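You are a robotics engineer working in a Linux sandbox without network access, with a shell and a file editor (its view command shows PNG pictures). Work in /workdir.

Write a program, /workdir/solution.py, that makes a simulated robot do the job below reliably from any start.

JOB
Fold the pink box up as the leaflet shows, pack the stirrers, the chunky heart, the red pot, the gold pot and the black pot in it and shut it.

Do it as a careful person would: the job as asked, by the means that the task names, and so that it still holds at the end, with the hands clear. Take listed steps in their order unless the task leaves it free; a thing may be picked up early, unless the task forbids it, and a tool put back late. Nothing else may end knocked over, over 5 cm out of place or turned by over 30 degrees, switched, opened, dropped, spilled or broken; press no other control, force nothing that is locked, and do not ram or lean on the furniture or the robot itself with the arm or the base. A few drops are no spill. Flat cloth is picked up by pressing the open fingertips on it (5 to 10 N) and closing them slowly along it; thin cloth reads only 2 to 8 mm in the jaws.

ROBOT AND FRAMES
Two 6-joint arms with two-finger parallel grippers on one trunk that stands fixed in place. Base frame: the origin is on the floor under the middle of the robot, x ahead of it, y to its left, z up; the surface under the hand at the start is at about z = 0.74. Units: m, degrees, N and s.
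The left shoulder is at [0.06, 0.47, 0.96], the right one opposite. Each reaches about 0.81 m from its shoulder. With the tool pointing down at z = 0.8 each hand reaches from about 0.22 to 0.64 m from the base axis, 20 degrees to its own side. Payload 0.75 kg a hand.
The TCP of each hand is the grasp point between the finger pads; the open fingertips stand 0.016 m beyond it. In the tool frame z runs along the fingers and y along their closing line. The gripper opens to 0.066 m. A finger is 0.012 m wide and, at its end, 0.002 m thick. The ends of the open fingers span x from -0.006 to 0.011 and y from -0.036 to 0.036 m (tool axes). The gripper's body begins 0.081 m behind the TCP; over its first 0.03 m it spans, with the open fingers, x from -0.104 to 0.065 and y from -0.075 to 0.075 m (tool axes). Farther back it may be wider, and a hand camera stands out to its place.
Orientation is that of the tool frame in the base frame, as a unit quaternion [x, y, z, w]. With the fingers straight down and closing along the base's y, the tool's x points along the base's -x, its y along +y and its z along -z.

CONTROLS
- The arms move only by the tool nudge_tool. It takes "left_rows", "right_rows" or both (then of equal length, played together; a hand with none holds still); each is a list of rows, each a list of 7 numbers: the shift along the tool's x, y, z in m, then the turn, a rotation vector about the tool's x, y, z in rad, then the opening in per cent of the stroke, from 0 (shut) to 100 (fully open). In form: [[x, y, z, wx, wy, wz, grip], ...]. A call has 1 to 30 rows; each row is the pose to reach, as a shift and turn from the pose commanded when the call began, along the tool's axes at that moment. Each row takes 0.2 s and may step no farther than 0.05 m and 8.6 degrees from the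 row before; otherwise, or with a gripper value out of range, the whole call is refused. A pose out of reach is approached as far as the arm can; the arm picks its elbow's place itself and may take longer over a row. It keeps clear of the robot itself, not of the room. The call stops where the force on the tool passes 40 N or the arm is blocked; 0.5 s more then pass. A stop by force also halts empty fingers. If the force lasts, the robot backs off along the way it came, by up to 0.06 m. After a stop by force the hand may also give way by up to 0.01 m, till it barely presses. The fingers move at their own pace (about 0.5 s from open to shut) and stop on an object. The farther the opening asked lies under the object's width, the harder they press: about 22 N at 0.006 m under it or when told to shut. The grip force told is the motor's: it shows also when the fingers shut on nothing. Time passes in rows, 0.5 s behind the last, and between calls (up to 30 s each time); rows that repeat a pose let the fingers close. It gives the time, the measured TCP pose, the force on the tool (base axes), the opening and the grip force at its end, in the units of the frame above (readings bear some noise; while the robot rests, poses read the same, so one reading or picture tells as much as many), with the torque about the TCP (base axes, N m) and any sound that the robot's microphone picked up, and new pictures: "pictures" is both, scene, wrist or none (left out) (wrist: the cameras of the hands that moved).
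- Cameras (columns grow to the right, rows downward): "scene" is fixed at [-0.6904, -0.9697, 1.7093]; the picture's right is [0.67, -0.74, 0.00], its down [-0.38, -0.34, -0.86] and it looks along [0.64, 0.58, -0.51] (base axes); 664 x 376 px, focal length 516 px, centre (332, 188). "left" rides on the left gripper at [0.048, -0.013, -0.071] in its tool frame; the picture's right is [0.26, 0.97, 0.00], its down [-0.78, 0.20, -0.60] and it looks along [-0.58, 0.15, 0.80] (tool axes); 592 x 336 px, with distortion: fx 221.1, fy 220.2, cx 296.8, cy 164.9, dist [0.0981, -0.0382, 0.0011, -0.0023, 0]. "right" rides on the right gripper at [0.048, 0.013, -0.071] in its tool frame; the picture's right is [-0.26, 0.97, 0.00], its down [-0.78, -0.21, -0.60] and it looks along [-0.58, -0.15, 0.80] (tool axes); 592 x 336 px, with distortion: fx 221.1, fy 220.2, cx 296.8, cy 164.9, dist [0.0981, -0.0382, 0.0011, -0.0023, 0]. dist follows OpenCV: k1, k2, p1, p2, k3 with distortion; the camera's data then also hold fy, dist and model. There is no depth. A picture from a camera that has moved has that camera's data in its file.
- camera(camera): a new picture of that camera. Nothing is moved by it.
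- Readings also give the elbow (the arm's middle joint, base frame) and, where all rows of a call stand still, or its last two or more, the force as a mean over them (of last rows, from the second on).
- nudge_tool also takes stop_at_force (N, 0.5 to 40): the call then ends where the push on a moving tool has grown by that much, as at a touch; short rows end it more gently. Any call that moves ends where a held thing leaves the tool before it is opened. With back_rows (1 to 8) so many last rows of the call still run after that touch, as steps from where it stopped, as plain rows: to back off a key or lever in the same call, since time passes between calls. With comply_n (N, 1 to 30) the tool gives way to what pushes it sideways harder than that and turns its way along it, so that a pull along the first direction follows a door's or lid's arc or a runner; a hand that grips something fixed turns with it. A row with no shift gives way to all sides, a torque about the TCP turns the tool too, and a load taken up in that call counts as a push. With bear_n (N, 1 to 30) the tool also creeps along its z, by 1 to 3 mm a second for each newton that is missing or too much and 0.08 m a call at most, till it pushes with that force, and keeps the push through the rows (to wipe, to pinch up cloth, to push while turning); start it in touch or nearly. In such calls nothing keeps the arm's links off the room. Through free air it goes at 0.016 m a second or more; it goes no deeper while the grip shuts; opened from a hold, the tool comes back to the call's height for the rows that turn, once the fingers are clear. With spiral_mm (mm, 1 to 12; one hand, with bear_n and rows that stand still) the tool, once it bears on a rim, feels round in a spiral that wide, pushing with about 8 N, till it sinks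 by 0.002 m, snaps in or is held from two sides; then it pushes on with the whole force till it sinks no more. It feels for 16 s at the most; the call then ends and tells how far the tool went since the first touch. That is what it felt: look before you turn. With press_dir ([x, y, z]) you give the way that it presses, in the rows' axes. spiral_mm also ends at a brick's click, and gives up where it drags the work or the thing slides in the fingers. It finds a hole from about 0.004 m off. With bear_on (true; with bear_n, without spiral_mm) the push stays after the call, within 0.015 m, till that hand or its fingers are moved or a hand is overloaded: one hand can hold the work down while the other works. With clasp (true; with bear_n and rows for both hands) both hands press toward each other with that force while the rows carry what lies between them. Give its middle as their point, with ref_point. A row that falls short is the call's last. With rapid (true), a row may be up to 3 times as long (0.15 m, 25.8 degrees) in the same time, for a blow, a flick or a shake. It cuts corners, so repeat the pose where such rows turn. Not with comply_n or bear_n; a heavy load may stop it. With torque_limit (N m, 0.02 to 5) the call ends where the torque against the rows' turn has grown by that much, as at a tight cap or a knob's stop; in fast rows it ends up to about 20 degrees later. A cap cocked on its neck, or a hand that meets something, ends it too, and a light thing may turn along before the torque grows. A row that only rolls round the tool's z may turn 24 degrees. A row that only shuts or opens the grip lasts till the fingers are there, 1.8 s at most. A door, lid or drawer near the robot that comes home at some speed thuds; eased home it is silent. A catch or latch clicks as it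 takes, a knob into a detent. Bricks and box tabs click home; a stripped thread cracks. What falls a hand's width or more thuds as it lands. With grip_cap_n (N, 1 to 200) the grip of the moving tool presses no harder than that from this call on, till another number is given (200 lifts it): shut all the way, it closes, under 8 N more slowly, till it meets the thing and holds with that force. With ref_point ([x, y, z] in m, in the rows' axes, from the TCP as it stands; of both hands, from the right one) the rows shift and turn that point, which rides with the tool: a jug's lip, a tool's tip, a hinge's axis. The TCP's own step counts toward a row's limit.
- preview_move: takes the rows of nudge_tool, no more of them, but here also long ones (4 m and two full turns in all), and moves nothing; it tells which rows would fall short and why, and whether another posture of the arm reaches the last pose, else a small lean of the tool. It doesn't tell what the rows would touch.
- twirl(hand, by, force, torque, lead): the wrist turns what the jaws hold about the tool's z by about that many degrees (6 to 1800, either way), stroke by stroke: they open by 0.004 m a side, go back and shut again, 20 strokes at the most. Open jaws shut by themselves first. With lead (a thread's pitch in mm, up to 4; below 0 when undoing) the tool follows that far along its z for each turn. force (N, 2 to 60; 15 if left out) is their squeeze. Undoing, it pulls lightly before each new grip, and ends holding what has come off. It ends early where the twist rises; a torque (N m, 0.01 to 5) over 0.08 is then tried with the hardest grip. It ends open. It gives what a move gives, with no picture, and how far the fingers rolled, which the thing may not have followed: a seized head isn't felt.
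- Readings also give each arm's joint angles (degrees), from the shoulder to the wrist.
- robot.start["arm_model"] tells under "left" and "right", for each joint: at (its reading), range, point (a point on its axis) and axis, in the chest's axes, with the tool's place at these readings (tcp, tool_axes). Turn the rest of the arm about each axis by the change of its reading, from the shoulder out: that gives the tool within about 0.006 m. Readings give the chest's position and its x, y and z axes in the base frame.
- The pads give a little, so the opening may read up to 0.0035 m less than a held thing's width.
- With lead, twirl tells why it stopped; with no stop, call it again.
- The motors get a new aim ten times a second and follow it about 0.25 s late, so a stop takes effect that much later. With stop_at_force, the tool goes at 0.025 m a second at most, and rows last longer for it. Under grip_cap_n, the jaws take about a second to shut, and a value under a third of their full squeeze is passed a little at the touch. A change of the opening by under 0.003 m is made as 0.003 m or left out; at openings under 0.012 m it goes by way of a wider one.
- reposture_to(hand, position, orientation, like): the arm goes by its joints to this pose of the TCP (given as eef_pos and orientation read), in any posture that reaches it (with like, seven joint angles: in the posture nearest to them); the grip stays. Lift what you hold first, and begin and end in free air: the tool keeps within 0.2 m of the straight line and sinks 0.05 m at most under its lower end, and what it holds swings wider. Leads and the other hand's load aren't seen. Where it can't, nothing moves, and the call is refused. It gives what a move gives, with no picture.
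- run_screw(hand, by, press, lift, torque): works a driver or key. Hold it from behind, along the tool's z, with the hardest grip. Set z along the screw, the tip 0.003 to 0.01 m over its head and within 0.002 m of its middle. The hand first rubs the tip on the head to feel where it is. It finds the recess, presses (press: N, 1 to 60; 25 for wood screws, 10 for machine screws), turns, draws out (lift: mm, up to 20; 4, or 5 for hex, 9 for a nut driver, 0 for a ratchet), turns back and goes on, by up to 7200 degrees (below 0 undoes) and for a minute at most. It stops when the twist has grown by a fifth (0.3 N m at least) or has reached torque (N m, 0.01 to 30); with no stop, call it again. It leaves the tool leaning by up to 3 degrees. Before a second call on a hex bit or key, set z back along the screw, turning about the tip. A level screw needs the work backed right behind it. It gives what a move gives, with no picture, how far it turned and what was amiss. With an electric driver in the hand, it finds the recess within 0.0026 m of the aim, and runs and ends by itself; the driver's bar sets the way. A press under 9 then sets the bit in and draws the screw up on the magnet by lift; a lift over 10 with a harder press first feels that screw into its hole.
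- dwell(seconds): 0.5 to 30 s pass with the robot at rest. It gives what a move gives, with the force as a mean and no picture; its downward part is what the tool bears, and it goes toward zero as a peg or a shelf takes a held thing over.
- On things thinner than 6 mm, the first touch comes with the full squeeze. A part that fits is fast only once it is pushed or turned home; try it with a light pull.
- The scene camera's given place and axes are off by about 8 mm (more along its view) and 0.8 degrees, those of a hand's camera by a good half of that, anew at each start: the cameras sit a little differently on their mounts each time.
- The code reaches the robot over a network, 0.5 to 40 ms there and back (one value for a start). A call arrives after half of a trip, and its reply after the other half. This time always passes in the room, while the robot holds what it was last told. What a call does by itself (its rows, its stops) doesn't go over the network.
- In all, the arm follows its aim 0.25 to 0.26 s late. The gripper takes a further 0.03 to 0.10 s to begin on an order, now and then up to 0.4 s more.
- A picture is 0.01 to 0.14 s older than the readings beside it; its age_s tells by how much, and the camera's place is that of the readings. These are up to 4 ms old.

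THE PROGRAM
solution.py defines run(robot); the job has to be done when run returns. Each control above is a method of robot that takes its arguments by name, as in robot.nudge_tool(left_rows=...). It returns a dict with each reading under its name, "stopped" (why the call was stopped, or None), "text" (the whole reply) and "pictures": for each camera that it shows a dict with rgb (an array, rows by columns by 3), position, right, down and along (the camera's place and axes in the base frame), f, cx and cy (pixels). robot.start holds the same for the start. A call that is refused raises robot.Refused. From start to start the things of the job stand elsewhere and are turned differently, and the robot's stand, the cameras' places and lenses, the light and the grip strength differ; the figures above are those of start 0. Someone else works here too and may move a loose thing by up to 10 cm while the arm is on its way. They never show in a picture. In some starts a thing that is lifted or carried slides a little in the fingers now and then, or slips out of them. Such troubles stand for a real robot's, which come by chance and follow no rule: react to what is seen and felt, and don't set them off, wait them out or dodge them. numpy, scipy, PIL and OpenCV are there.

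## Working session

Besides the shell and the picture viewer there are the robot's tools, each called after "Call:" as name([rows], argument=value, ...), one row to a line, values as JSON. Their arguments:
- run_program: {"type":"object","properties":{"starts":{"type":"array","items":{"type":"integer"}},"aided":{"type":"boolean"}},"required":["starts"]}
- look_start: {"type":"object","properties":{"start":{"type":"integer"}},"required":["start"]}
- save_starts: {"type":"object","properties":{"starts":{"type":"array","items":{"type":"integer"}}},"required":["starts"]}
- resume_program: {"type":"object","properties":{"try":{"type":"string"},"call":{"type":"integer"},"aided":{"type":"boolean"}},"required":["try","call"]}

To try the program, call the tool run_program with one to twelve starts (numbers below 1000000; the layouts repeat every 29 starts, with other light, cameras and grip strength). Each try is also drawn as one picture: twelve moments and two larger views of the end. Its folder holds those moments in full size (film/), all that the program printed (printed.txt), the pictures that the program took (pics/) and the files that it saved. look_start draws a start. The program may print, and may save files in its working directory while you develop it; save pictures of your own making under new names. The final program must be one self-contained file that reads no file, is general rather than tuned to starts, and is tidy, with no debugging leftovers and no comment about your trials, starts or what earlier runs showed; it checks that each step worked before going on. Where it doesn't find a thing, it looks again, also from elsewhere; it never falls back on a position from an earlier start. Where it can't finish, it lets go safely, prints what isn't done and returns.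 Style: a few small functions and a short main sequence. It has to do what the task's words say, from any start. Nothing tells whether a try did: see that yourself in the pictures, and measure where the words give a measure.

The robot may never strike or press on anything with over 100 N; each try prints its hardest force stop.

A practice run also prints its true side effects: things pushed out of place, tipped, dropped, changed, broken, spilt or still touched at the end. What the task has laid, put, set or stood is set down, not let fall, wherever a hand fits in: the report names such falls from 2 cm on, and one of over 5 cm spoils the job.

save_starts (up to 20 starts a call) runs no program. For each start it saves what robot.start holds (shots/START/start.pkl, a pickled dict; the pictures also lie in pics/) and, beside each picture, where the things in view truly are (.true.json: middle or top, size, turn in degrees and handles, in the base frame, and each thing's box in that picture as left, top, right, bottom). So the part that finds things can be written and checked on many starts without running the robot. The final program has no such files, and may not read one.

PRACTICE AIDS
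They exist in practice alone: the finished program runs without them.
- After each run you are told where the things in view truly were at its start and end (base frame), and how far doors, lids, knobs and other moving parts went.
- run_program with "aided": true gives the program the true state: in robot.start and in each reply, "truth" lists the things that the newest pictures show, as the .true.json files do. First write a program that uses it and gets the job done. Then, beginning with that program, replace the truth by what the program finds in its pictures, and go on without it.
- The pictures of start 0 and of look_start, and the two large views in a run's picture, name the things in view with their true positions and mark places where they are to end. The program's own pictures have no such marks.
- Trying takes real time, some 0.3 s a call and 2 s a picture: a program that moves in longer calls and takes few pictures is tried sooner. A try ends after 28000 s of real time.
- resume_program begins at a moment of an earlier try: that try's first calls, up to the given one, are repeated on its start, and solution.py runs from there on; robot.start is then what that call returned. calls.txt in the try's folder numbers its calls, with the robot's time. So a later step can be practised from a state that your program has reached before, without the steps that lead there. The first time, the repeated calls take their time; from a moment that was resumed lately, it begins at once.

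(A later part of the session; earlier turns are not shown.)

```bash
cd /workdir && ls v2 && wc -l v2/*.py && cat b2.sh && cat v2/MORE && cat v2/steps.py && cat v2/devrun.py
```

```text
MORE
arm.py
base.py
box.py
calib.py
cam.py
dev.py
devrun.py
e1.py
fold.py
hands.py
model.py
pack.py
shut.py
steps.py
things.py
track.py
  208 v2/arm.py
   72 v2/base.py
   35 v2/box.py
   89 v2/calib.py
   25 v2/cam.py
   69 v2/dev.py
  105 v2/devrun.py
   27 v2/e1.py
  322 v2/fold.py
   33 v2/hands.py
  116 v2/model.py
  116 v2/pack.py
   85 v2/shut.py
    3 v2/steps.py
   57 v2/things.py
  153 v2/track.py
 1515 total
#!/bin/bash
# usage: [EXP=file] b2.sh [until-step|-] [RUN(068s20 or 068) step]
cd /workdir
R=""; if [ -n "$2" ]; then case $2 in *s*) R=/workdir/runs/${2/s/_start};; *) R=$(ls -d /workdir/runs/$2_start*);; esac; fi
{ for f in base cam arm model hands track calib box fold $(cat v2/MORE 2>/dev/null) devrun $EXP steps; do cat v2/$f.py; done; echo "UNTIL='$1'"; if [ -n "$R" ]; then echo "RESUME='$R/state_$3.pkl'"; grep "SNAP $3" $R/log.txt >&2; else echo "RESUME=None"; fi; } > solution.py
python3 -m py_compile solution.py
things pack shut

def end(rig, box): pass
STEPS = [raise_sides, fold_ears, raise_front, roll_inner, crease_lid, raise_back, pack, shut, end]

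# ---------------------------------------------------------------- DEV
import os, traceback, time, pickle
LOGF = []
def log(*a):
    LOGF.append(" ".join(str(x) for x in a))
np.set_printoptions(precision=4, suppress=True, linewidth=200)
TRUTH = {}
class Proxy:
    def __init__(s, robot, n=0):
        s.robot, s.n, s.start, s.Refused, s.last, s.hist, s.short = robot, n, robot.start, robot.Refused, robot.start, [], 0
    def __getattr__(s, name):
        def f(**kw):
            s.n += 1
            r = s.last = getattr(s.robot, name)(**kw)
            TRUTH.update({x["name"].replace("pink box ", ""): x for x in r.get("truth") or []})
            if r.get("stopped"): log("STOP", s.n, r["stopped"][:90])
            if "out of reach" in r["text"]:
                s.short += 1; log("SHORT", s.n, [l[:150] for l in r["text"].split("\n") if "out of reach" in l])
            if r.get("heard"): log("HEARD", s.n, r["heard"])
            s.hist.append((s.n, name, {k: v for k, v in r.items() if k != "pictures"}))
            return r
        return f
def short(n): return "".join(w[0] for w in n.split()).upper()
LAST = {}
def changes():
    out = []
    for k, x in sorted(TRUTH.items()):
        if "now" in x and abs(x["now"] - LAST.get(k, 0)) > 2.5:
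            LAST[k] = x["now"]; out.append(f"{short(k)}={x['now']:.0f}")
    return " ".join(out)
def tru(rig, tag="", minor=False):
    b = TRUTH.get("pink box")
    log(f"[{rig.robot.n}]", tag, changes(), f"t{b['tilt']}" if b and b["tilt"] else "")
MIDS = {"pink box": (0, 0), "right side": (122.2, 0), "left side": (-122.2, 0), "front wall": (0, -112), "back wall": (0, 112), "lid": (0, 219), "inner wall": (0, -169), "wall top": (0, -141),
        "right front ear": (122.9, -113), "left front ear": (-122.9, -113), "right back ear": (122.9, 113), "left back ear": (-122.9, 113)}
def true_box(rig):
    t = {x["name"].replace("pink box ", ""): x for x in rig.robot.last.get("truth") or []}
    b = t.get("pink box") or TRUTH.get("pink box")
    if b is None: return None
    ks = [k for k in MIDS if k in t and abs(t[k]["centre"][2] - 0.7412) < 0.002]
    if len(ks) < 3 or "lid" not in ks: return flat(*b["centre"][:2], np.radians(b["yaw"]))
    A = np.array([MIDS[k] for k in ks]) / 1e3; B = np.array([t[k]["centre"][:2] for k in ks])
    a, bb = (A - A.mean(0)) @ [1, 1j], (B - B.mean(0)) @ [1, 1j]
    yaw = np.angle((bb * a.conj()).sum())
    return flat(*(B.mean(0) - rz(yaw)[:2, :2] @ A.mean(0)), yaw)
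SHOTS = []
def keep(rig, v, tag, **more):
    SHOTS.append(dict(tag=tag, n=rig.robot.n, pic=v.pic, cam=v.camera(), truth=dict(TRUTH), box=true_box(rig), tools=[(a.tool(), a.gap) for a in rig.arms], hand=v.arm.hand if v.arm else "scene", **more))
def note(box, view, fit, guesses):
    rig = box.rig
    keep(rig, view, "box", place=box.place, angles=dict(box.angles), guesses=guesses)
    T = true_box(rig)
    e = "" if T is None else ((planar(fit.place) - planar(T)) * [1e3, 1e3, 57.3]).round().astype(int)
    bad = " ".join(f"{short(k)}:{a:.0f}/{TRUTH[k]['now']:.0f}" if k in TRUTH else f"{short(k)}:{a:.0f}" for k, a in fit.angles.items() if guesses and k in guesses[0] or k in TRUTH and abs(a - TRUTH[k]["now"]) > 6)
    changes()
    log(f"[{rig.robot.n}] #{len(SHOTS) - 1}{view.arm.hand[0] if view.arm else 's'} {fit.share:.2f}", (planar(fit.place) * [1e3, 1e3, 57.3]).round().astype(int), e, bad)
def noted(rig, view, thing, seen):
    keep(rig, view, "thing " + thing.name)
    out = []
    for t, (T, sc) in seen.items():
        x = TRUTH.get(t.name)
        if t is thing or sc > 0.66 and x and np.linalg.norm(T[:2, 3] - x["centre"][:2]) > 0.02:
            e = "" if x is None else (((T[:2, 3] - x["centre"][:2]) * 1e3).round().astype(int), x["tilt"])
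            out.append(f"{t.name[:4]} {sc:.2f} {(T[:2, 3] * 1e3).round().astype(int)} {e}".replace("array", ""))
    log(f"[{rig.robot.n}] #{len(SHOTS) - 1}", *out)
def snapshot(rig, box, name):
    robot, rig.robot = rig.robot, None
    pickle.dump((robot.n, rig, box, TRUTH), open(f"state_{name}.pkl", "wb"))
    rig.robot = robot
    log("== SNAP", name, robot.n)
def run(robot):
    import sys, types
    mod = sys.modules.setdefault(Arm.__module__, types.ModuleType(Arm.__module__))
    for k, v in list(globals().items()):
        if isinstance(v, type): setattr(mod, k, v)
    t0 = time.time()
    robot = Proxy(robot)
    try:
        names = [s.__name__ for s in STEPS]
        if RESUME:
            robot.n, rig, box, t = pickle.load(open(RESUME, "rb"))
            TRUTH.update(t); changes()
            rig.robot = robot
            for a in rig.arms: a.note(robot.start)
            rig.regain()
            first = names.index(RESUME.split("state_")[1][:-4])
        else:
            rig, first = Rig(robot), 0
            box = Box(rig, calibrate(rig))
        for step in STEPS[first:]:
            snapshot(rig, box, step.__name__)
            if step.__name__ == UNTIL: break
            step(rig, box)
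        print("ended")
    except Exception:
        log(traceback.format_exc()[-900:]); print(traceback.format_exc()[-200:])
    log("real", round(time.time() - t0), "cpu", round(time.process_time()))
    open("log.txt", "w").write("\n".join(LOGF) + "\n")
    pickle.dump(robot.hist, open("hist.pkl", "wb")); pickle.dump(SHOTS, open("shots.pkl", "wb"))
def st(rig, frame, tag):
    l, r = rig.arms
    if "wall top" not in TRUTH: return
    T = {k: TRUTH[k]["now"] for k in ("front wall", "wall top", "inner wall", "left side", "right side")}
    log(f"[{rig.robot.n}]", tag, " ".join(f"{short(k)}{v:.0f}" for k, v in T.items()), "t", TRUTH["pink box"]["tilt"], "L", (tip_of(l, frame) * 1e3).round(), round(l.gap * 1e3, 1), l.squeeze, "R", (tip_of(r, frame) * 1e3).round(1), r.force[2])
```

```bash
cd /workdir && cat v2/fold.py
```

```text
# ---------------------------------------------------------------- creasing flaps
# where the right hand may stand astride a crease, and from where it looks at the flap
STANCES = {"right side": [(0.0965, 0), (0.0965, 0.04), (0.0965, 0.07)], "left side": [(-0.0965, 0.04), (-0.0965, 0.07)],
           "right lid wing": [(0.0924, 0.22)], "left lid wing": [(-0.0924, 0.24)], "lid flap": [(0, 0.3005)], "wall top": [(0, -0.1444)]}
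VIEWS = {"right side": above(0.04, 0.15, 0.12), "left side": above(-0.04, 0.15, 0.12), "right lid wing": above(0.05, 0.29, 0.12),
         "left lid wing": above(-0.03, 0.29, 0.12), "lid flap": above(0.08, 0.28, 0.12), "wall top": above(0.09, -0.08, 0.14, -Y)}
TRAY_VIEW = above(0.05, 0.1, 0.15)
FRONT_VIEW = above(0.08, -0.14, 0.15, -Y, 25)

class Straddle:
    """The right hand astride a flap: one finger stands on the panel beside the crease, the other beyond the flap's edge."""

    def __init__(self, rig, frame, name):
        outward = PANELS[name].outward
        self.rig, self.arm, self.floor = rig, rig.right, CARD
        self.side = np.sign(outward @ (Y - X))
        self.width = 0.0494 if name == "wall top" else PANELS[name].width
        stances = [frame @ pose(rz(np.arctan2(-outward[1], -outward[0])), [*spot, 0]) for spot in STANCES[name]]
        self.ease, self.frame = max(((self.room(T) - 0.06 * i, T) for i, T in enumerate(stances)), key=lambda entry: entry[0])

    def room(self, stance):
        """How well, up to 1, a stance keeps the arm from being stretched and the hand from the robot's stand."""
        self.frame = stance
        poses = self.at(0.009, 0, STROKE, 0.075), self.at(0.009, -2.5, STROKE), self.at(0.009, 44, 0.045)
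        elbow = min(self.arm.motors(T)[2] if self.arm.reaches(T) else -9 for T in poses)
        return min(1, (elbow - 0.35) / 0.35, (poses[0][0, 3] - 0.255) / 0.02)

    def at(self, inside, lean, gap, height=0.0):
        tip = [inside, 0, self.floor + height + 0.002 * np.sin(np.radians(max(lean, 0)))]
        return hand_at(self.frame, tip, slant(X, -lean), self.side * X, self.side * gap / 2)

    def seat(self, rest, press, inside):
        """Stands the inner finger on the panel and closes the outer one on the flap's edge."""
        rig, arm, lean = self.rig, self.arm, -2.5 if rest < 4 else -1.0
        self.reach = self.width * np.cos(np.radians(rest))
        self.inside = min(inside, max(STROKE - self.reach - 0.008, (STROKE - self.reach) * 0.55))
        wide = min(STROKE, self.reach + self.inside + 0.01)
        rig.swing(arm, self.at(self.inside, lean, wide, 0.075), gap=wide)
        rig.go(arm, self.at(self.inside, lean, wide, 0.012))
        rig.go(arm, self.at(self.inside, lean, wide), speed=0.006, push=-5 * Z)
        self.floor = tip_of(arm, self.frame, self.side * wide / 2)[2]
        rig.go(arm, *[self.at(self.inside, lean, wide)] * 2, push=-press * Z)
        gaps = np.linspace(wide, self.reach + self.inside - 0.002, 4)[1:]
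        rig.go(arm, *[self.at(self.inside, lean, gap) for gap in gaps], gap=gaps, grip_cap_n=10)
        tru(rig, f"   seat floor {self.floor * 1e3:.1f} gap {arm.gap * 1e3:.1f}/{(self.reach + self.inside) * 1e3:.1f} {arm.squeeze}", True)

    def stroke(self, rest, top):
        """Rolls the hand about the standing finger, so that the other one lifts the flap's edge by friction."""
        rig, arm = self.rig, self.arm
        self.seat(rest, 25, 0.009)
        rig.go(arm, arm.aim, gap=self.reach - 0.006)
        for lean in np.arange(12, top + 1, 8):
            ease = 0.8 if np.linalg.norm(arm.force) > 31 else 1
            rig.go(arm, self.at(self.inside + 0.002, lean, arm.gap), gap=arm.gap - 0.008, speed=0.006, push=arm.push * ease, grip_cap_n=11 - 0.13 * lean)
            if arm.squeeze < 1:
                break
        if arm.squeeze > 0.5:
            rig.call("dwell", seconds=7)
        tru(rig, f"   stroke {lean} {arm.squeeze}", True)
        self.leave(lean, min(STROKE, arm.gap + 0.018))

    def opening(self, angle, lean):
        """The gap at which the outer finger holds the flap at an angle, by its face or by its tip."""
        t, l = np.radians([angle, lean])
        rise = CARD / 2 + 0.002 * np.sin(l)
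        face = self.width * np.cos(t - l) + CARD / 2 * np.sin(t - l) + self.inside * np.cos(l) - rise * np.sin(l)
        return max(face, (CARD / 2 + self.inside * np.sin(t) + rise * np.cos(t)) / np.sin(t - l) if angle > 90 else 0)

    def turn_over(self, rest, top):
        """Closes on a flap that is well up and rolls it over, then holds it till the crease has set."""
        rig, arm = self.rig, self.arm
        self.seat(rest, 20, 0.04)
        top = min(top, 70 + 2600 * self.inside)
        angles = np.r_[np.linspace(rest, min(90, top - 10), 4)[1:], np.linspace(min(90, top - 10), top, 7)[1:]]
        leans = np.interp(angles, [min(70, rest), 130], [-1, 40])
        gaps = np.array([self.opening(*state) for state in zip(angles, leans)])
        rig.go(arm, *[self.at(self.inside, *state) for state in zip(leans, gaps)], gap=gaps - 0.0015, speed=0.005, grip_cap_n=14)
        rig.call("dwell", seconds=9)
        tru(rig, f"   over {top:.0f} {arm.squeeze}", True)
        self.leave(leans[-1], min(STROKE, self.opening(0.55 * top, 10) + 0.008))

    def leave(self, lean, gap):
        rig, arm = self.rig, self.arm
        rig.go(arm, *[self.at(self.inside, lean, arm.gap)] * 2, gap=arm.gap, push=-8 * Z)
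        rig.go(arm, self.at(self.inside, 0.3 * lean, gap, 0.002), gap=[gap], speed=0.008, push=0 * Z)
        rig.go(arm, self.at(self.inside, 0, gap, 0.08))

def crease(rig, box, name, goal, top):
    """Works a crease until its flap rests at the goal angle."""
    rest = box.angles.get(name, 0)
    for _ in range(10):
        frame = box.look(rig.right, VIEWS[name], *either(name, np.arange(rest, max(0.7 * top, rest + 1), 15)))
        rest = box.angles[name]
        if rest >= goal:
            return
        hand = Straddle(rig, frame, name)
        hand.turn_over(rest, top) if rest > 38 else hand.stroke(max(rest, 0), min(top, 44))
    raise Trouble(f"the {name} does not stay folded")

def carry(rig, box, x, y, s):
    """Slides the box, squared up, to a place by one of its side walls."""
    arm, goal = rig.right, flat(x, y, np.pi)
    grip = hand_at(np.eye(4), [s * 0.0965, 0.03, 0.026], -Z, X)
    for _ in range(4):
        frame = box.look(arm, VIEWS[f"{SIDE[s]} side"])
        distance, turn = apart(box.place, goal)
        if distance < 0.008 and turn < 0.06:
            return frame
        rig.swing(arm, raised(frame @ grip, 0.07), gap=0.054)
        rig.go(arm, frame @ grip)
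        rig.go(arm, arm.aim, gap=0.0, grip_cap_n=200)
        rig.go(arm, *[blend(frame, goal @ inv(box.place) @ frame, t) @ grip for t in (0.2, 0.4, 0.6, 0.8, 1, 1)], speed=0.015)
        box.place = flat(*planar(arm.aim @ inv(grip)))
        rig.go(arm, arm.aim, gap=0.045)
        rig.go(arm, raised(arm.aim, 0.07))
    raise Trouble("the box does not slide to its place")

def pin(rig, arm, frame, spot, toward, lean, force):
    """Holds the box down with the fingertips."""
    def at(height):
        return hand_at(frame, [*spot, height], slant(toward, lean), -Y)
    rig.swing(arm, at(0.1), gap=0)
    rig.go(arm, at(0.015))
    rig.go(arm, at(CARD), speed=0.006, push=-5 * Z)
    rig.go(arm, *[at(tip_of(arm, frame)[2])] * 2, push=-force * Z)

def unpin(rig, arm):
    rig.go(arm, raised(arm.aim, 0.003), push=0 * Z)
    rig.go(arm, raised(arm.aim, 0.1))

# ---------------------------------------------------------------- the tray
def raise_sides(rig, box):
    """Creases the side wall that is easier to get at, and the other one after sliding the box to a good place."""
    first = max(SIDE, key=lambda s: Straddle(rig, box.place, f"{SIDE[s]} side").ease)
    crease(rig, box, f"{SIDE[first]} side", 82, 141)
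    carry(rig, box, 0.345 if first > 0 else 0.394, -0.2, first)
    crease(rig, box, f"{SIDE[-first]} side", 82, 141)
    carry(rig, box, 0.36, -0.2, -first)

def swing_ear(rig, frame, s, t, wall, rest, top=148):
    """Pinches an ear from above and swings it about its crease."""
    arm = rig.right
    def at(angle, side, wall=88.0, height=0.028):
        crease_frame = frame @ pose(rz(s * t * np.radians(angle)), [s * (0.0965 + 0.04 * np.cos(np.radians(wall))), t * 0.0832, 0])
        return hand_at(crease_frame, [0, t * 0.034, height], -Z, side * X)
    side = min((1, -1), key=lambda side: abs(arm.motors(at((rest + top) / 2, side))[5]))
    rig.swing(arm, at(rest, side, wall, 0.09), gap=0.034)
    rig.go(arm, at(rest, side, wall))
    rig.go(arm, at(rest, side), gap=0, grip_cap_n=200)
    rig.go(arm, *[at(a, side) for a in np.linspace(rest, top, 13)], speed=0.012)
    rig.call("dwell", seconds=8)
    rig.go(arm, *[at(a, side) for a in np.linspace(top, 0.6 * top, 5)[1:]])
    rig.go(arm, at(0.6 * top, side, wall), gap=0.02)
    rig.go(arm, raised(arm.aim, 0.07))

def fold_ears(rig, box):
    for s in (-1, 1):
        wall = f"{SIDE[s]} side"
        frame = box.look(rig.right, TRAY_VIEW)
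        pin(rig, rig.left, frame, (-s * 0.075, -0.183), Y, 35, 12)
        for t in (-s, s):
            name = f"{SIDE[s]} {END[t]} ear"
            for _ in range(3):
                swing_ear(rig, frame, s, t, box.angles[wall], box.angles.get(name, 0))
                box.angles[name] = 86
                frame = box.look(rig.right, TRAY_VIEW, *either(name, (0, 30, 60, 86)))
                if box.angles[name] > 76:
                    break
            else:
                raise Trouble(f"the {name} does not stay folded")
        unpin(rig, rig.left)
    rig.park(rig.left)

def lift_front(rig, frame):
    """The left hand slips a finger under the inner wall's lifted edge and pushes the front wall upright."""
    def at(y, z):
        return hand_at(frame, [0, y, z], slant(Y, 40), -Y, STROKE / 2)
    rig.go(rig.left, at(-0.215, 0.1), at(-0.215, 0.012), gap=STROKE)
    rig.go(rig.left, at(-0.208, 0.002), at(-0.188, 0.002), speed=0.004)
    tru(rig, f"   under {tip_of(rig.left, frame, STROKE / 2)}", True)
    rig.go(rig.left, *[at(*p) for p in ((-0.178, 0.012), (-0.164, 0.025), (-0.14, 0.035), (-0.115, 0.038), (-0.1, 0.04), (-0.082, 0.04))], speed=0.003)
    rig.call("dwell", seconds=8)
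    tru(rig, "   front held", True)
    rig.go(rig.left, at(-0.12, 0.04), at(-0.19, 0.06), at(-0.2, 0.13))

def raise_front(rig, box):
    for _ in range(3):
        crease(rig, box, "wall top", 9, 36)
        pin(rig, rig.right, box.place, (0, 0.03), -Y, 25, 22)
        lift_front(rig, box.look(rig.left, FRONT_VIEW))
        unpin(rig, rig.right)
        rig.park(rig.left)
        box.look(rig.right, VIEWS["wall top"], *either("front wall", (0, 20, 40, 55)))
        if box.angles["front wall"] > 35:
            return
    raise Trouble("the front wall does not stay up")

def hold_near_wall(rig, frame):
    """The right hand sets the near side wall almost upright, as a stop for the front wall, and presses the box down by it."""
    grip = hand_at(frame @ pose(ry(np.radians(3)), [0.0965, 0, 0]), [0, 0.04, 0.022], slant(-Y, 8), -X)
    rig.swing(rig.right, raised(grip, 0.08), gap=0.054)
    rig.go(rig.right, grip)
    rig.go(rig.right, grip, gap=0, grip_cap_n=200)
    rig.press(rig.right, -15 * Z)

def astride_front(frame, inward, height, lean, gap):
    """The left hand with its leading fingertip so many mm inside the front crease and above the table."""
    tilt = rx(np.radians(lean))
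    return hand_at(frame, [-0.07, inward / 1000 - 0.0865, height / 1000], tilt @ slant(-X, 10), tilt @ -Y, -gap / 2000)

def roll_over(rig, frame, hooked):
    """The left hand's leading finger lays the inner wall over and down while the other one backs the front wall.

    It ends pinching both walls, and tells whether they lie together."""
    arm = rig.left
    def through(*steps, push=0, speed=0.003):
        for step in steps:
            rig.insist(arm, astride_front(frame, *step), gap=[step[3] / 1000], speed=speed, push=-push * Z)
        tru(rig, f"   roll {steps[-1][:2]} {(tip_of(arm, frame, -arm.gap / 2)[1:] * 1e3 + [86.5, 0]).round()} {arm.gap} {arm.squeeze} {arm.force}", True)
        return tip_of(arm, frame, -arm.gap / 2)[2]
    if hooked:
        rig.swing(arm, astride_front(frame, -15, 140, 38, 66), gap=STROKE)
        through((-15, 78, 38, 66), (30, 76, 38, 66), (44, 72, 34, 58), speed=0.006)
    else:
        rig.swing(arm, astride_front(frame, -92, 140, 25, 60), gap=0.06)
        through((-92, 76, 25, 60), (-70, 76, 25, 60), (-45, 84, 25, 60), (-14, 94, 25, 60), speed=0.02)
        through((5, 94, 25, 60), (22, 88, 25, 60), (33, 76, 25, 60))
    through((35, 62, 25, 54), (34, 50, 25, 45), push=10)
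    for push in (10, 16, 22):
        if through((33, 34, 22, 40), (33, 33, 22, 40), push=push) < 0.038:
            break
    through((31, 22, 14, 35), (26, 15, 8, 29), (15, 13, 0, 18), push=4)
    rig.insist(arm, astride_front(frame, 8, 13, 0, 9), 3, gap=0, grip_cap_n=200, push=0 * Z)
    rig.call("dwell", seconds=4)
    tru(rig, f"   pinched {arm.gap} {tip_of(arm, frame)}", True)
    return arm.gap < 0.011

def press_tabs(rig, frame):
    """The right hand presses on the double wall while the left one's pinch slides the tabs over their slots, till both click."""
    left, right = rig.arms
    pinch = left.aim
    def top(height):
        return hand_at(frame, [0.08, -0.081, height], slant(-Y, 20) + slant(-X, 18) + Z, -X - 0.4 * Y)
    rig.swing(right, top(0.08), gap=0)
    for _ in range(4):
        rig.insist(right, top(0.062), push=0 * Z)
        rig.insist(left, pinch, 3, gap=0.013)
        st(rig, frame, "loose")
        for force in (4, 16, 30):
            rig.insist(right, top(0.055), 4, push=-force * Z)
        st(rig, frame, "pressed")
        rig.insist(left, pinch, 4, gap=0)
        st(rig, frame, "closed")
        for force in (8, 31):
            rig.insist(right, top(0.055), 4, push=-force * Z)
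        st(rig, frame, "again")
        rig.insist(left, pinch, 5, gap=0.014)
        st(rig, frame, "open")
        if rig.clicks >= 2:
            rig.insist(left, pinch, gap=0.02)
            rig.insist(right, top(0.053), 4, push=-33 * Z)
            st(rig, frame, "free")
            rig.call("dwell", seconds=5)
            st(rig, frame, "dwelt")
            break
    unpin(rig, right)

def roll_inner(rig, box):
    closed = {"front wall": 90, "wall top": 92, "inner wall": 87, "left side": 90, "right side": 90}
    sprung = [{"front wall": 53, "wall top": top, "inner wall": inner, "left side": 77, "right side": 77} for top, inner in ((15, 0), (40, 12), (45, 35), (40, 65))]
    for _ in range(3):
        frame = carry(rig, box, 0.386, -0.075, 1)
        hold_near_wall(rig, frame)
        hooked = box.angles["wall top"] + box.angles.get("inner wall", 0) > 45
        pinched = roll_over(rig, box.look(rig.left, FRONT_VIEW, {"right side": 87}), hooked)
        rig.go(rig.right, rig.right.aim, gap=0.04, push=0 * Z)
        rig.go(rig.right, raised(rig.right.aim, 0.1))
        if pinched:
            press_tabs(rig, frame)
        rig.go(rig.left, rig.left.aim, gap=0.05)
        rig.park(rig.left)
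        box.look(rig.right, VIEWS["wall top"], closed, *sprung)
        if rig.clicks >= 2 and box.angles["front wall"] > 82:
            return box.angles.update(closed)
    raise Trouble("the inner wall's tabs do not click home")

# ---------------------------------------------------------------- the lid
def crease_lid(rig, box):
    """Creases the lid's wings and flap while the lid still lies on the table."""
    crease(rig, box, "left lid wing", 87, 152)
    carry(rig, box, 0.386, -0.08, 1)
    crease(rig, box, "right lid wing", 87, 152)
    crease(rig, box, "lid flap", 50, 103)
    carry(rig, box, 0.372, -0.07, 1)

def on_lid(back, lid, along, out=0.0, flap=None):
    """The point (Y, z) on the lid or its flap, `out` beyond its middle plane, for the given angles of the creases."""
    lengths = np.array([0.0512, along] if flap is None else [0.0512, 0.1628, along])
    a = np.radians(np.cumsum([back, lid, flap][:len(lengths)]))
    return np.array([0.0865, CARD / 2]) + [lengths @ np.cos(a), lengths @ np.sin(a)] + out * np.array([np.sin(a[-1]), -np.cos(a[-1])])

def raise_back(rig, box):
    """The right hand lifts the lid by its near wing till the back wall is upright, while the left one holds the box down."""
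    arm = rig.right
    frame = box.look(arm, VIEWS["right lid wing"])
    def at(back, height=0.018):
        x = 0.0924 + height * np.cos(np.radians(box.angles["right lid wing"]))
        return hand_at(frame, [x, *on_lid(back, 0, 0.044, -height)], slant(Y, -5 + 0.58 * back), X)
    rig.swing(arm, at(0, 0.1), gap=0.036)
    pin(rig, rig.left, frame, (-0.025, -0.015), unit([-0.4, 1, 0]), 27, 22)
    rig.go(arm, at(0))
    rig.go(arm, at(0), at(0), gap=0, grip_cap_n=14)
    rig.go(arm, *[at(back) for back in np.linspace(0, 90, 13)[1:]], speed=0.006)
    rig.call("dwell", seconds=8)
    tru(rig, "   back held", True)
    rig.go(arm, *[at(back) for back in np.linspace(90, 55, 5)[1:]], speed=0.01)
    rig.go(arm, arm.aim, gap=0.03)
    rig.go(arm, at(55, 0.08), raised(at(55, 0.1), 0.04))
    unpin(rig, rig.left)
    box.angles["back wall"] = 36
    box.look(rig.left, FRONT_VIEW, *either("back wall", (0, 20, 36, 50)))
```

```bash
cd /workdir && cat v2/base.py v2/cam.py v2/arm.py v2/hands.py v2/box.py
```

```text
from contextlib import suppress

import cv2
import numpy as np
from scipy import ndimage
from scipy.spatial import cKDTree
from scipy.spatial.transform import Rotation as Rot

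HANDS = ("left", "right")
SIGN = {"left": -1.0, "right": 1.0}
TABLE = 0.74
UPPER, FORE, HAND = np.hypot(0.0594, 0.3), 0.3, 0.2
UPPER_LEAN = np.arctan2(0.0594, 0.3)
TOOL0 = np.array([[0, 0, 1.0], [0, 1, 0], [-1, 0, 0]])
LIMITS = np.radians([[-175, 175], [-104, 70], [2, 178], [-168, 168], [-105, 126], [-168, 168]])

def rx(a):
    c, s = np.cos(a), np.sin(a)
    return np.array([[1, 0, 0], [0, c, -s], [0, s, c]])
def ry(a):
    c, s = np.cos(a), np.sin(a)
    return np.array([[c, 0, s], [0, 1, 0], [-s, 0, c]])
def rz(a):
    c, s = np.cos(a), np.sin(a)
    return np.array([[c, -s, 0], [s, c, 0], [0, 0, 1]])
def unit(v):
    v = np.asarray(v, float)
    return v / np.linalg.norm(v)
def pose(R=np.eye(3), p=(0, 0, 0)):
    T = np.eye(4)
    T[:3, :3], T[:3, 3] = R, p
    return T
def inv(T):
    return pose(T[:3, :3].T, -T[:3, :3].T @ T[:3, 3])
def apply(T, pts):
    return np.asarray(pts, float) @ T[:3, :3].T + T[:3, 3]
def rotvec(R):
    return Rot.from_matrix(R).as_rotvec()
def rotmat(v):
    return cv2.Rodrigues(np.asarray(v, float))[0]
def shoulder(hand):
    return np.array([0.06, -0.47 * SIGN[hand], 0.96])

def fk(hand, q):
    s = SIGN[hand]
    R = rz(s * q[0])
    elbow = shoulder(hand) + R @ ry(q[1] + UPPER_LEAN)[:, 2] * UPPER
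    R = R @ ry(q[1] + q[2] - np.pi / 2)
    wrist = elbow + R[:, 0] * FORE
    R = R @ rx(s * q[3]) @ ry(q[4]) @ rx(s * q[5])
    return pose(R @ TOOL0, wrist + R[:, 0] * HAND)

def ik(hand, T, near=None):
    s = SIGN[hand]
    w = T[:3, 3] - HAND * T[:3, 2] - shoulder(hand)
    d = np.linalg.norm(w)
    if d > UPPER + FORE - 1e-4:
        return None
    yaw = np.arctan2(w[1], w[0])
    line = np.arctan2(np.hypot(w[0], w[1]), w[2])
    q2 = line - np.arccos((UPPER**2 + d * d - FORE**2) / (2 * UPPER * d)) - UPPER_LEAN
    fore = line + np.arccos((FORE**2 + d * d - UPPER**2) / (2 * FORE * d))
    M = (rz(yaw) @ ry(fore - np.pi / 2)).T @ T[:3, :3] @ TOOL0.T
    q4, q5, q6 = np.arctan2(M[1, 0], -M[2, 0]), np.arccos(np.clip(M[0, 0], -1, 1)), np.arctan2(M[0, 1], M[0, 2])
    return np.array([s * yaw, q2, fore - q2, s * q4, q5, s * q6])

def joints(reply, hand):
    return np.radians(np.delete(reply[hand + "_joint angles"], 2))

def down(yaw=0.0, pitch=0.0, roll=0.0):
    """tool down, tool -x toward azimuth yaw; pitch tilts the fingers toward that azimuth"""
    return rz(np.radians(yaw)) @ ry(-np.radians(pitch)) @ rx(np.radians(roll)) @ np.diag([-1.0, 1, -1])

def cam_pose(pic):
    R = np.column_stack([pic["right"], pic["down"], pic["along"]])
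    u, _, vt = np.linalg.svd(R)
    return pose(u @ vt, pic["position"])

def project(pic, pts):
    """Pixels of points given in the camera's frame."""
    z = np.maximum(pts[..., 2], 1e-4)
    x, y = pts[..., 0] / z, pts[..., 1] / z
    if "dist" in pic:
        k1, k2, p1, p2, k3 = pic["dist"]
        r2 = np.minimum(x * x + y * y, 2.6)
        k = 1 + r2 * (k1 + r2 * (k2 + r2 * k3))
        x, y = x * k + 2 * p1 * x * y + p2 * (r2 + 2 * x * x), y * k + p1 * (r2 + 2 * y * y) + 2 * p2 * x * y
    return np.stack([pic["f"] * x + pic["cx"], pic.get("fy", pic["f"]) * y + pic["cy"]], -1)

def top_view(pic, T, xs, ys, z=0.0):
    """The picture resampled on the plane z of the frame in which the camera has the pose T."""
    X, Y = np.meshgrid(xs, ys)
    pts = apply(inv(T), np.stack([X, Y, np.full_like(X, z)], -1))
    uv = project(pic, pts).astype(np.float32)
    h, w = pic["rgb"].shape[:2]
    ok = (pts[..., 2] > 0.02) & (uv[..., 0] > 1) & (uv[..., 0] < w - 2) & (uv[..., 1] > 1) & (uv[..., 1] < h - 2)
    return cv2.remap(pic["rgb"], uv[..., 0], uv[..., 1], cv2.INTER_LINEAR), ok

# ---------------------------------------------------------------- arms
STROKE = 0.066
TIP = np.array([0.004, 0.0, 0.016])
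COMPLIANCE = np.array([0.007, 0.0038, 0.0044, 0.025, 0.027, 0.05])
FRICTION = np.radians([0.27, 0.53, 0.46, 0.15, 0.15, 0.3])

class Trouble(Exception):
    """A step that cannot be carried out."""

def twist(x):
    return pose(rotmat(x[:3]), x[3:6])

def blend(A, B, t):
    return pose(A[:3, :3] @ rotmat(t * rotvec(A[:3, :3].T @ B[:3, :3])), A[:3, 3] + t * (B[:3, 3] - A[:3, 3]))

def apart(A, B):
    return np.linalg.norm(A[:3, 3] - B[:3, 3]), np.linalg.norm(rotvec(A[:3, :3].T @ B[:3, :3]))

def subdivide(ways, step, turn):
    """Marks (leg, fraction) that cut lists of poses into steps of at most the given length and turn."""
    marks = []
    for i, legs in enumerate(zip(*[zip(way, way[1:]) for way in ways])):
        n = int(max(max(d / step, a / turn) for d, a in (apart(*leg) for leg in legs))) + 1
        marks += [(i, (k + 1) / n) for k in range(n)]
    return marks

def read_pose(reply, hand):
    return pose(Rot.from_quat(reply[hand + "_orientation"]).as_matrix(), reply[hand + "_eef_pos"])

def leverage(hand, q):
    """How far the weight of the arm acts from the shoulder, the elbow and the wrist."""
    fore = np.sin(q[1] + q[2])
    wrist = fore * np.cos(q[4]) + np.cos(q[1] + q[2]) * np.sin(q[4]) * np.cos(q[3])
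    return np.array([0, 0.5 * np.sin(q[1] + UPPER_LEAN) + 0.5 * fore - 0.8, fore - 0.9, 0, wrist, 0])

def droop(q):
    """How far the soft joints hang below their command."""
    fore, back = np.sin(q[1] + q[2]), np.cos(q[1] + q[2])
    hand = fore * np.cos(q[4]) + back * np.sin(q[4]) * np.cos(q[3])
    return np.radians([0, 0.78 * np.sin(q[1] + UPPER_LEAN) + 0.62 * fore + 0.18 * hand, 0.69 * fore,
                       -0.7 * fore * np.sin(q[4]) * np.sin(q[3]), 0.33 * (fore * np.cos(q[3]) * np.cos(q[4]) + back * np.sin(q[4])), 0])

def give(hand, q, force):
    """How far the command has to lead the joints for the fingertips to push with a force."""
    if not force.any():
        return 0.0
    tip = apply(fk(hand, q), TIP)
    return COMPLIANCE * [(apply(fk(hand, q + 1e-6 * e), TIP) - tip) @ force * 1e6 for e in np.eye(6)]

def true_joints(hand, q, error):
    return q + error[:6] + np.array([0, error[6], error[7], 0, error[8], 0]) * leverage(hand, q)

class Arm:
    """One arm: its calibration, its last command and its last reading."""

    def __init__(self, hand, start):
        self.hand = hand
        self.error = np.zeros(15)
        self.mount = inv(read_pose(start, hand)) @ cam_pose(start["pictures"][hand])
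        self.grip, self.push = STROKE, np.zeros(3)
        self.note(start)
        self.restart()

    def note(self, reply):
        self.read, self.q = read_pose(reply, self.hand), joints(reply, self.hand)
        self.gap, self.squeeze = reply[self.hand + "_finger_gap"], reply[self.hand + "_gripper_force"]
        self.force = np.array(reply[self.hand + "_contact_force"])

    def restart(self):
        """The command has been set to the measured pose."""
        self.cmd, self.aim, self.aim_q, self.lead = self.read, self.tool(), self.q, np.zeros(6)

    def correction(self, q, error=None):
        return fk(self.hand, true_joints(self.hand, q, self.error if error is None else error)) @ inv(fk(self.hand, q))

    def tool(self):
        return self.correction(self.q) @ self.read

    def motors(self, T):
        q = ik(self.hand, T)
        if q is not None:
            q = q - (true_joints(self.hand, q - self.error[:6], self.error) - q + self.error[:6])
        return q

    def reaches(self, T, margin=0.04):
        q = self.motors(T)
        return q is not None and bool(np.all(q > LIMITS[:, 0] + margin) and np.all(q < LIMITS[:, 1] - margin)) and q[2] > 0.3 and q[4] > 0.12

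    def way_to(self, T):
        """Poses on the way to a pose, with the wrist rolling the way that its stop allows."""
        if not self.reaches(T, 0.0):
            raise Trouble(f"the {self.hand} arm does not reach {T[:3, 3].round(3)}")
        roll = SIGN[self.hand] * (self.motors(T)[5] - self.aim_q[5])
        return [blend(self.aim @ pose(rz(roll)), T, t) @ pose(rz(roll * (t - 1))) for t in np.linspace(0, 1, 9)[1:]]

    def commands(self, path, push=None):
        """Commanded poses for a path of true poses, leading each joint by its friction and load."""
        out, before = [], self.push
        self.push = before if push is None else np.array(push, float)
        for i, T in enumerate(path):
            q = self.motors(T)
            if not self.reaches(T, 0.0):
                raise Trouble(f"the {self.hand} arm does not reach {T[:3, 3].round(3)}")
            self.lead = np.clip(self.lead + (q - self.aim_q) / np.radians(0.15), -1, 1)
            self.aim, self.aim_q = T, q
            force = before + (self.push - before) * (i + 1) / len(path)
            out.append(fk(self.hand, q + self.lead * FRICTION - droop(q) + give(self.hand, q, force)))
        return out

class Rig:
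    """The robot with both arms."""

    def __init__(self, robot):
        self.robot = robot
        self.clicks, self.stopped = 0, None
        self.left, self.right = self.arms = [Arm(hand, robot.start) for hand in HANDS]
        self.regain()

    def call(self, name, **args):
        reply = getattr(self.robot, name)(**args)
        self.clicks += str(reply.get("heard")).count("click")
        for arm in self.arms:
            if arm.hand + "_eef_pos" in reply:
                arm.note(reply)
        return reply

    def send(self, plans, **options):
        """Plays equally long lists of (commanded pose, opening), one per arm; tells whether they ran to their end."""
        ways = {arm: [arm.cmd] + [T for T, _ in plan] for arm, plan in plans.items()}
        marks = subdivide(ways.values(), 0.048, 0.145)
        plans = {arm: [(blend(ways[arm][i], plan[i][0], t), plan[i][1]) for i, t in marks] for arm, plan in plans.items()}
        count = len(marks)
        for first in range(0, count, 30):
            args = {}
            for arm, plan in plans.items():
                part = plan[first:first + 30]
                steps = [(inv(arm.cmd) @ T, gap) for T, gap in part]
                args[arm.hand + "_rows"] = [[*map(float, D[:3, 3]), *map(float, rotvec(D[:3, :3])), float(np.clip(100 * gap / STROKE, 0, 100))] for D, gap in steps]
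                arm.cmd, arm.grip = part[-1]
            reply = self.call("nudge_tool", **args, **options)
            if reply["stopped"] or "out of reach" in reply["text"]:
                self.regain(plans)
                self.stopped = reply["stopped"] or "out of reach"
                return False
        self.stopped = None
        return True

    def regain(self, moved=()):
        """After a stop the commands are not known: sets them anew where the hands stand. A hand that held still pushes again."""
        for arm in self.arms:
            arm.restart()
            with suppress(self.robot.Refused):
                self.hold(arm)
        for arm in moved:
            arm.push = np.zeros(3)
        for arm in self.arms:
            if arm.push.any():
                self.press(arm, arm.push)

    def move(self, paths, speed=0.03, gaps={}, pushes={}, **options):
        """Leads the arms through their lists of true poses, at most `speed` metres a row.

        An arm's opening is one value or one for each pose; its push grows evenly to the given force."""
        legs = max(len(p) for p in paths.values())
        ways = {arm: [arm.aim] + list(p) + list(p[-1:]) * (legs - len(p)) for arm, p in paths.items()}
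        marks = subdivide(ways.values(), min(speed, 0.034), min(0.115, 8 * speed))
        plans = {}
        for arm, w in ways.items():
            gap = gaps.get(arm, arm.grip)
            openings = np.interp([i + t for i, t in marks], range(legs + 1), [arm.grip, *gap] if np.ndim(gap) else [gap] * (legs + 1))
            plans[arm] = list(zip(arm.commands([blend(w[i], w[i + 1], t) for i, t in marks], pushes.get(arm)), openings))
        return self.send(plans, **options)

    def go(self, arm, *poses, gap=None, push=None, **options):
        return self.move({arm: poses}, gaps={} if gap is None else {arm: gap}, pushes={arm: push}, **options)

    def insist(self, arm, T, rows=1, **options):
        """Goes to a pose and stays there for some rows, also if sliding contact ends the call on the way."""
        for _ in range(5):
            self.go(arm, *[T] * rows, **options)
            if "left the tool" not in str(self.stopped):
                return

    def swing(self, arm, T, **options):
        """Goes to a pose in free air."""
        return self.go(arm, *arm.way_to(T), **options)

    def press(self, arm, force):
        return self.go(arm, arm.aim, arm.aim, push=force)

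    def hold(self, arm):
        """Commands the joints to stay where they are, which makes the command known exactly."""
        cmd = fk(arm.hand, arm.q - droop(arm.q))
        self.call("reposture_to", hand=arm.hand, position=cmd[:3, 3].tolist(), orientation=Rot.from_matrix(cmd[:3, :3]).as_quat().tolist(), like=np.degrees(np.insert(arm.q, 2, 0)).tolist())
        arm.cmd = cmd

    def park(self, arm):
        """Takes a hand up and aside."""
        if apart(arm.aim, PARK[arm.hand])[0] > 0.05:
            if arm.aim[2, 3] < TABLE + 0.12:
                self.go(arm, within_reach(arm, raised(arm.aim, TABLE + 0.13 - arm.aim[2, 3])), push=np.zeros(3))
            self.swing(arm, PARK[arm.hand])

    def look(self, source):
        """A new picture from an arm's camera or from the scene's."""
        name = getattr(source, "hand", source)
        return View(self.call("camera", camera=name)["pictures"][name], source if isinstance(source, Arm) else None)

# ---------------------------------------------------------------- hand poses
def hand_at(frame, tip, pointing, closing, offset=0.0):
    """The tool pose that puts a fingertip, `offset` along the closing line from the middle, on a point of the frame."""
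    z = unit(pointing)
    y = unit(closing - z * np.dot(closing, z))
    R = np.column_stack([np.cross(y, z), y, z])
    return frame @ pose(R, np.asarray(tip, float) - R @ (TIP + [0, offset, 0]))

def slant(toward, degrees):
    """Down, leaning so that the tip goes toward a level direction."""
    a = np.radians(degrees)
    return np.sin(a) * unit([toward[0], toward[1], 0]) + [0, 0, -np.cos(a)]

def raised(T, height):
    return pose(T[:3, :3], T[:3, 3] + [0, 0, height])

def tip_of(arm, frame, offset=0.0):
    return apply(inv(frame) @ arm.tool(), TIP + [0, offset, 0])

def shifted(T, shift):
    return pose(T[:3, :3], T[:3, 3] + shift)

def at_ease(arm, T):
    return arm.reaches(T) and arm.motors(T)[2] > 0.52

def within_reach(arm, T):
    """The pose, drawn back toward the shoulder till the arm reaches it with ease."""
    for _ in range(40):
        if at_ease(arm, T):
            break
        T = shifted(T, 0.01 * unit((shoulder(arm.hand) - T[:3, 3]) * [1, 1, 0]))
    return T

# ---------------------------------------------------------------- keeping track of the box
class Box:
    """What is known of the box: its place on the table and the angles of its creases."""

    def __init__(self, rig, place):
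        self.rig, self.place, self.angles = rig, place, {}

    def fit(self, view, place, guesses):
        return max((Fit(view, place, {**self.angles, **guess}, guess) for guess in guesses or [{}]), key=lambda fit: fit.score)

    def look(self, arm, hand, *guesses):
        """Finds the box from a pose of the hand in its frame, with guesses for the creases that may have moved.

        Gives the box's frame for this arm. Where the box is not where it was, it is sought, also from higher up."""
        for height in (0, 0, 0.1, 0, 0.18, 0):
            self.rig.swing(arm, within_reach(arm, raised(self.place @ hand, height)), gap=STROKE)
            view = self.rig.look(arm)
            fit = self.fit(view, self.place, guesses)
            if fit.share < 0.65:
                fit = max(fit, self.fit(view, search(view, self.place, self.angles, 0.16)[0], guesses), key=lambda fit: fit.score)
            moved = apart(fit.place, self.place)[0]
            note(self, view, fit, guesses)
            if fit.share > 0.58:
                self.place, self.angles = fit.place, fit.angles
                if moved < 0.025 and not height:
                    return fit.frame
        raise Trouble("the box is not found")

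def above(x, y, height, closing=X, lean=0):
    """A pose from which a hand looks at the box."""
    return hand_at(np.eye(4), [x, y, height], slant(Y, lean), closing)

def either(name, angles):
    return [{name: angle} for angle in angles]
```

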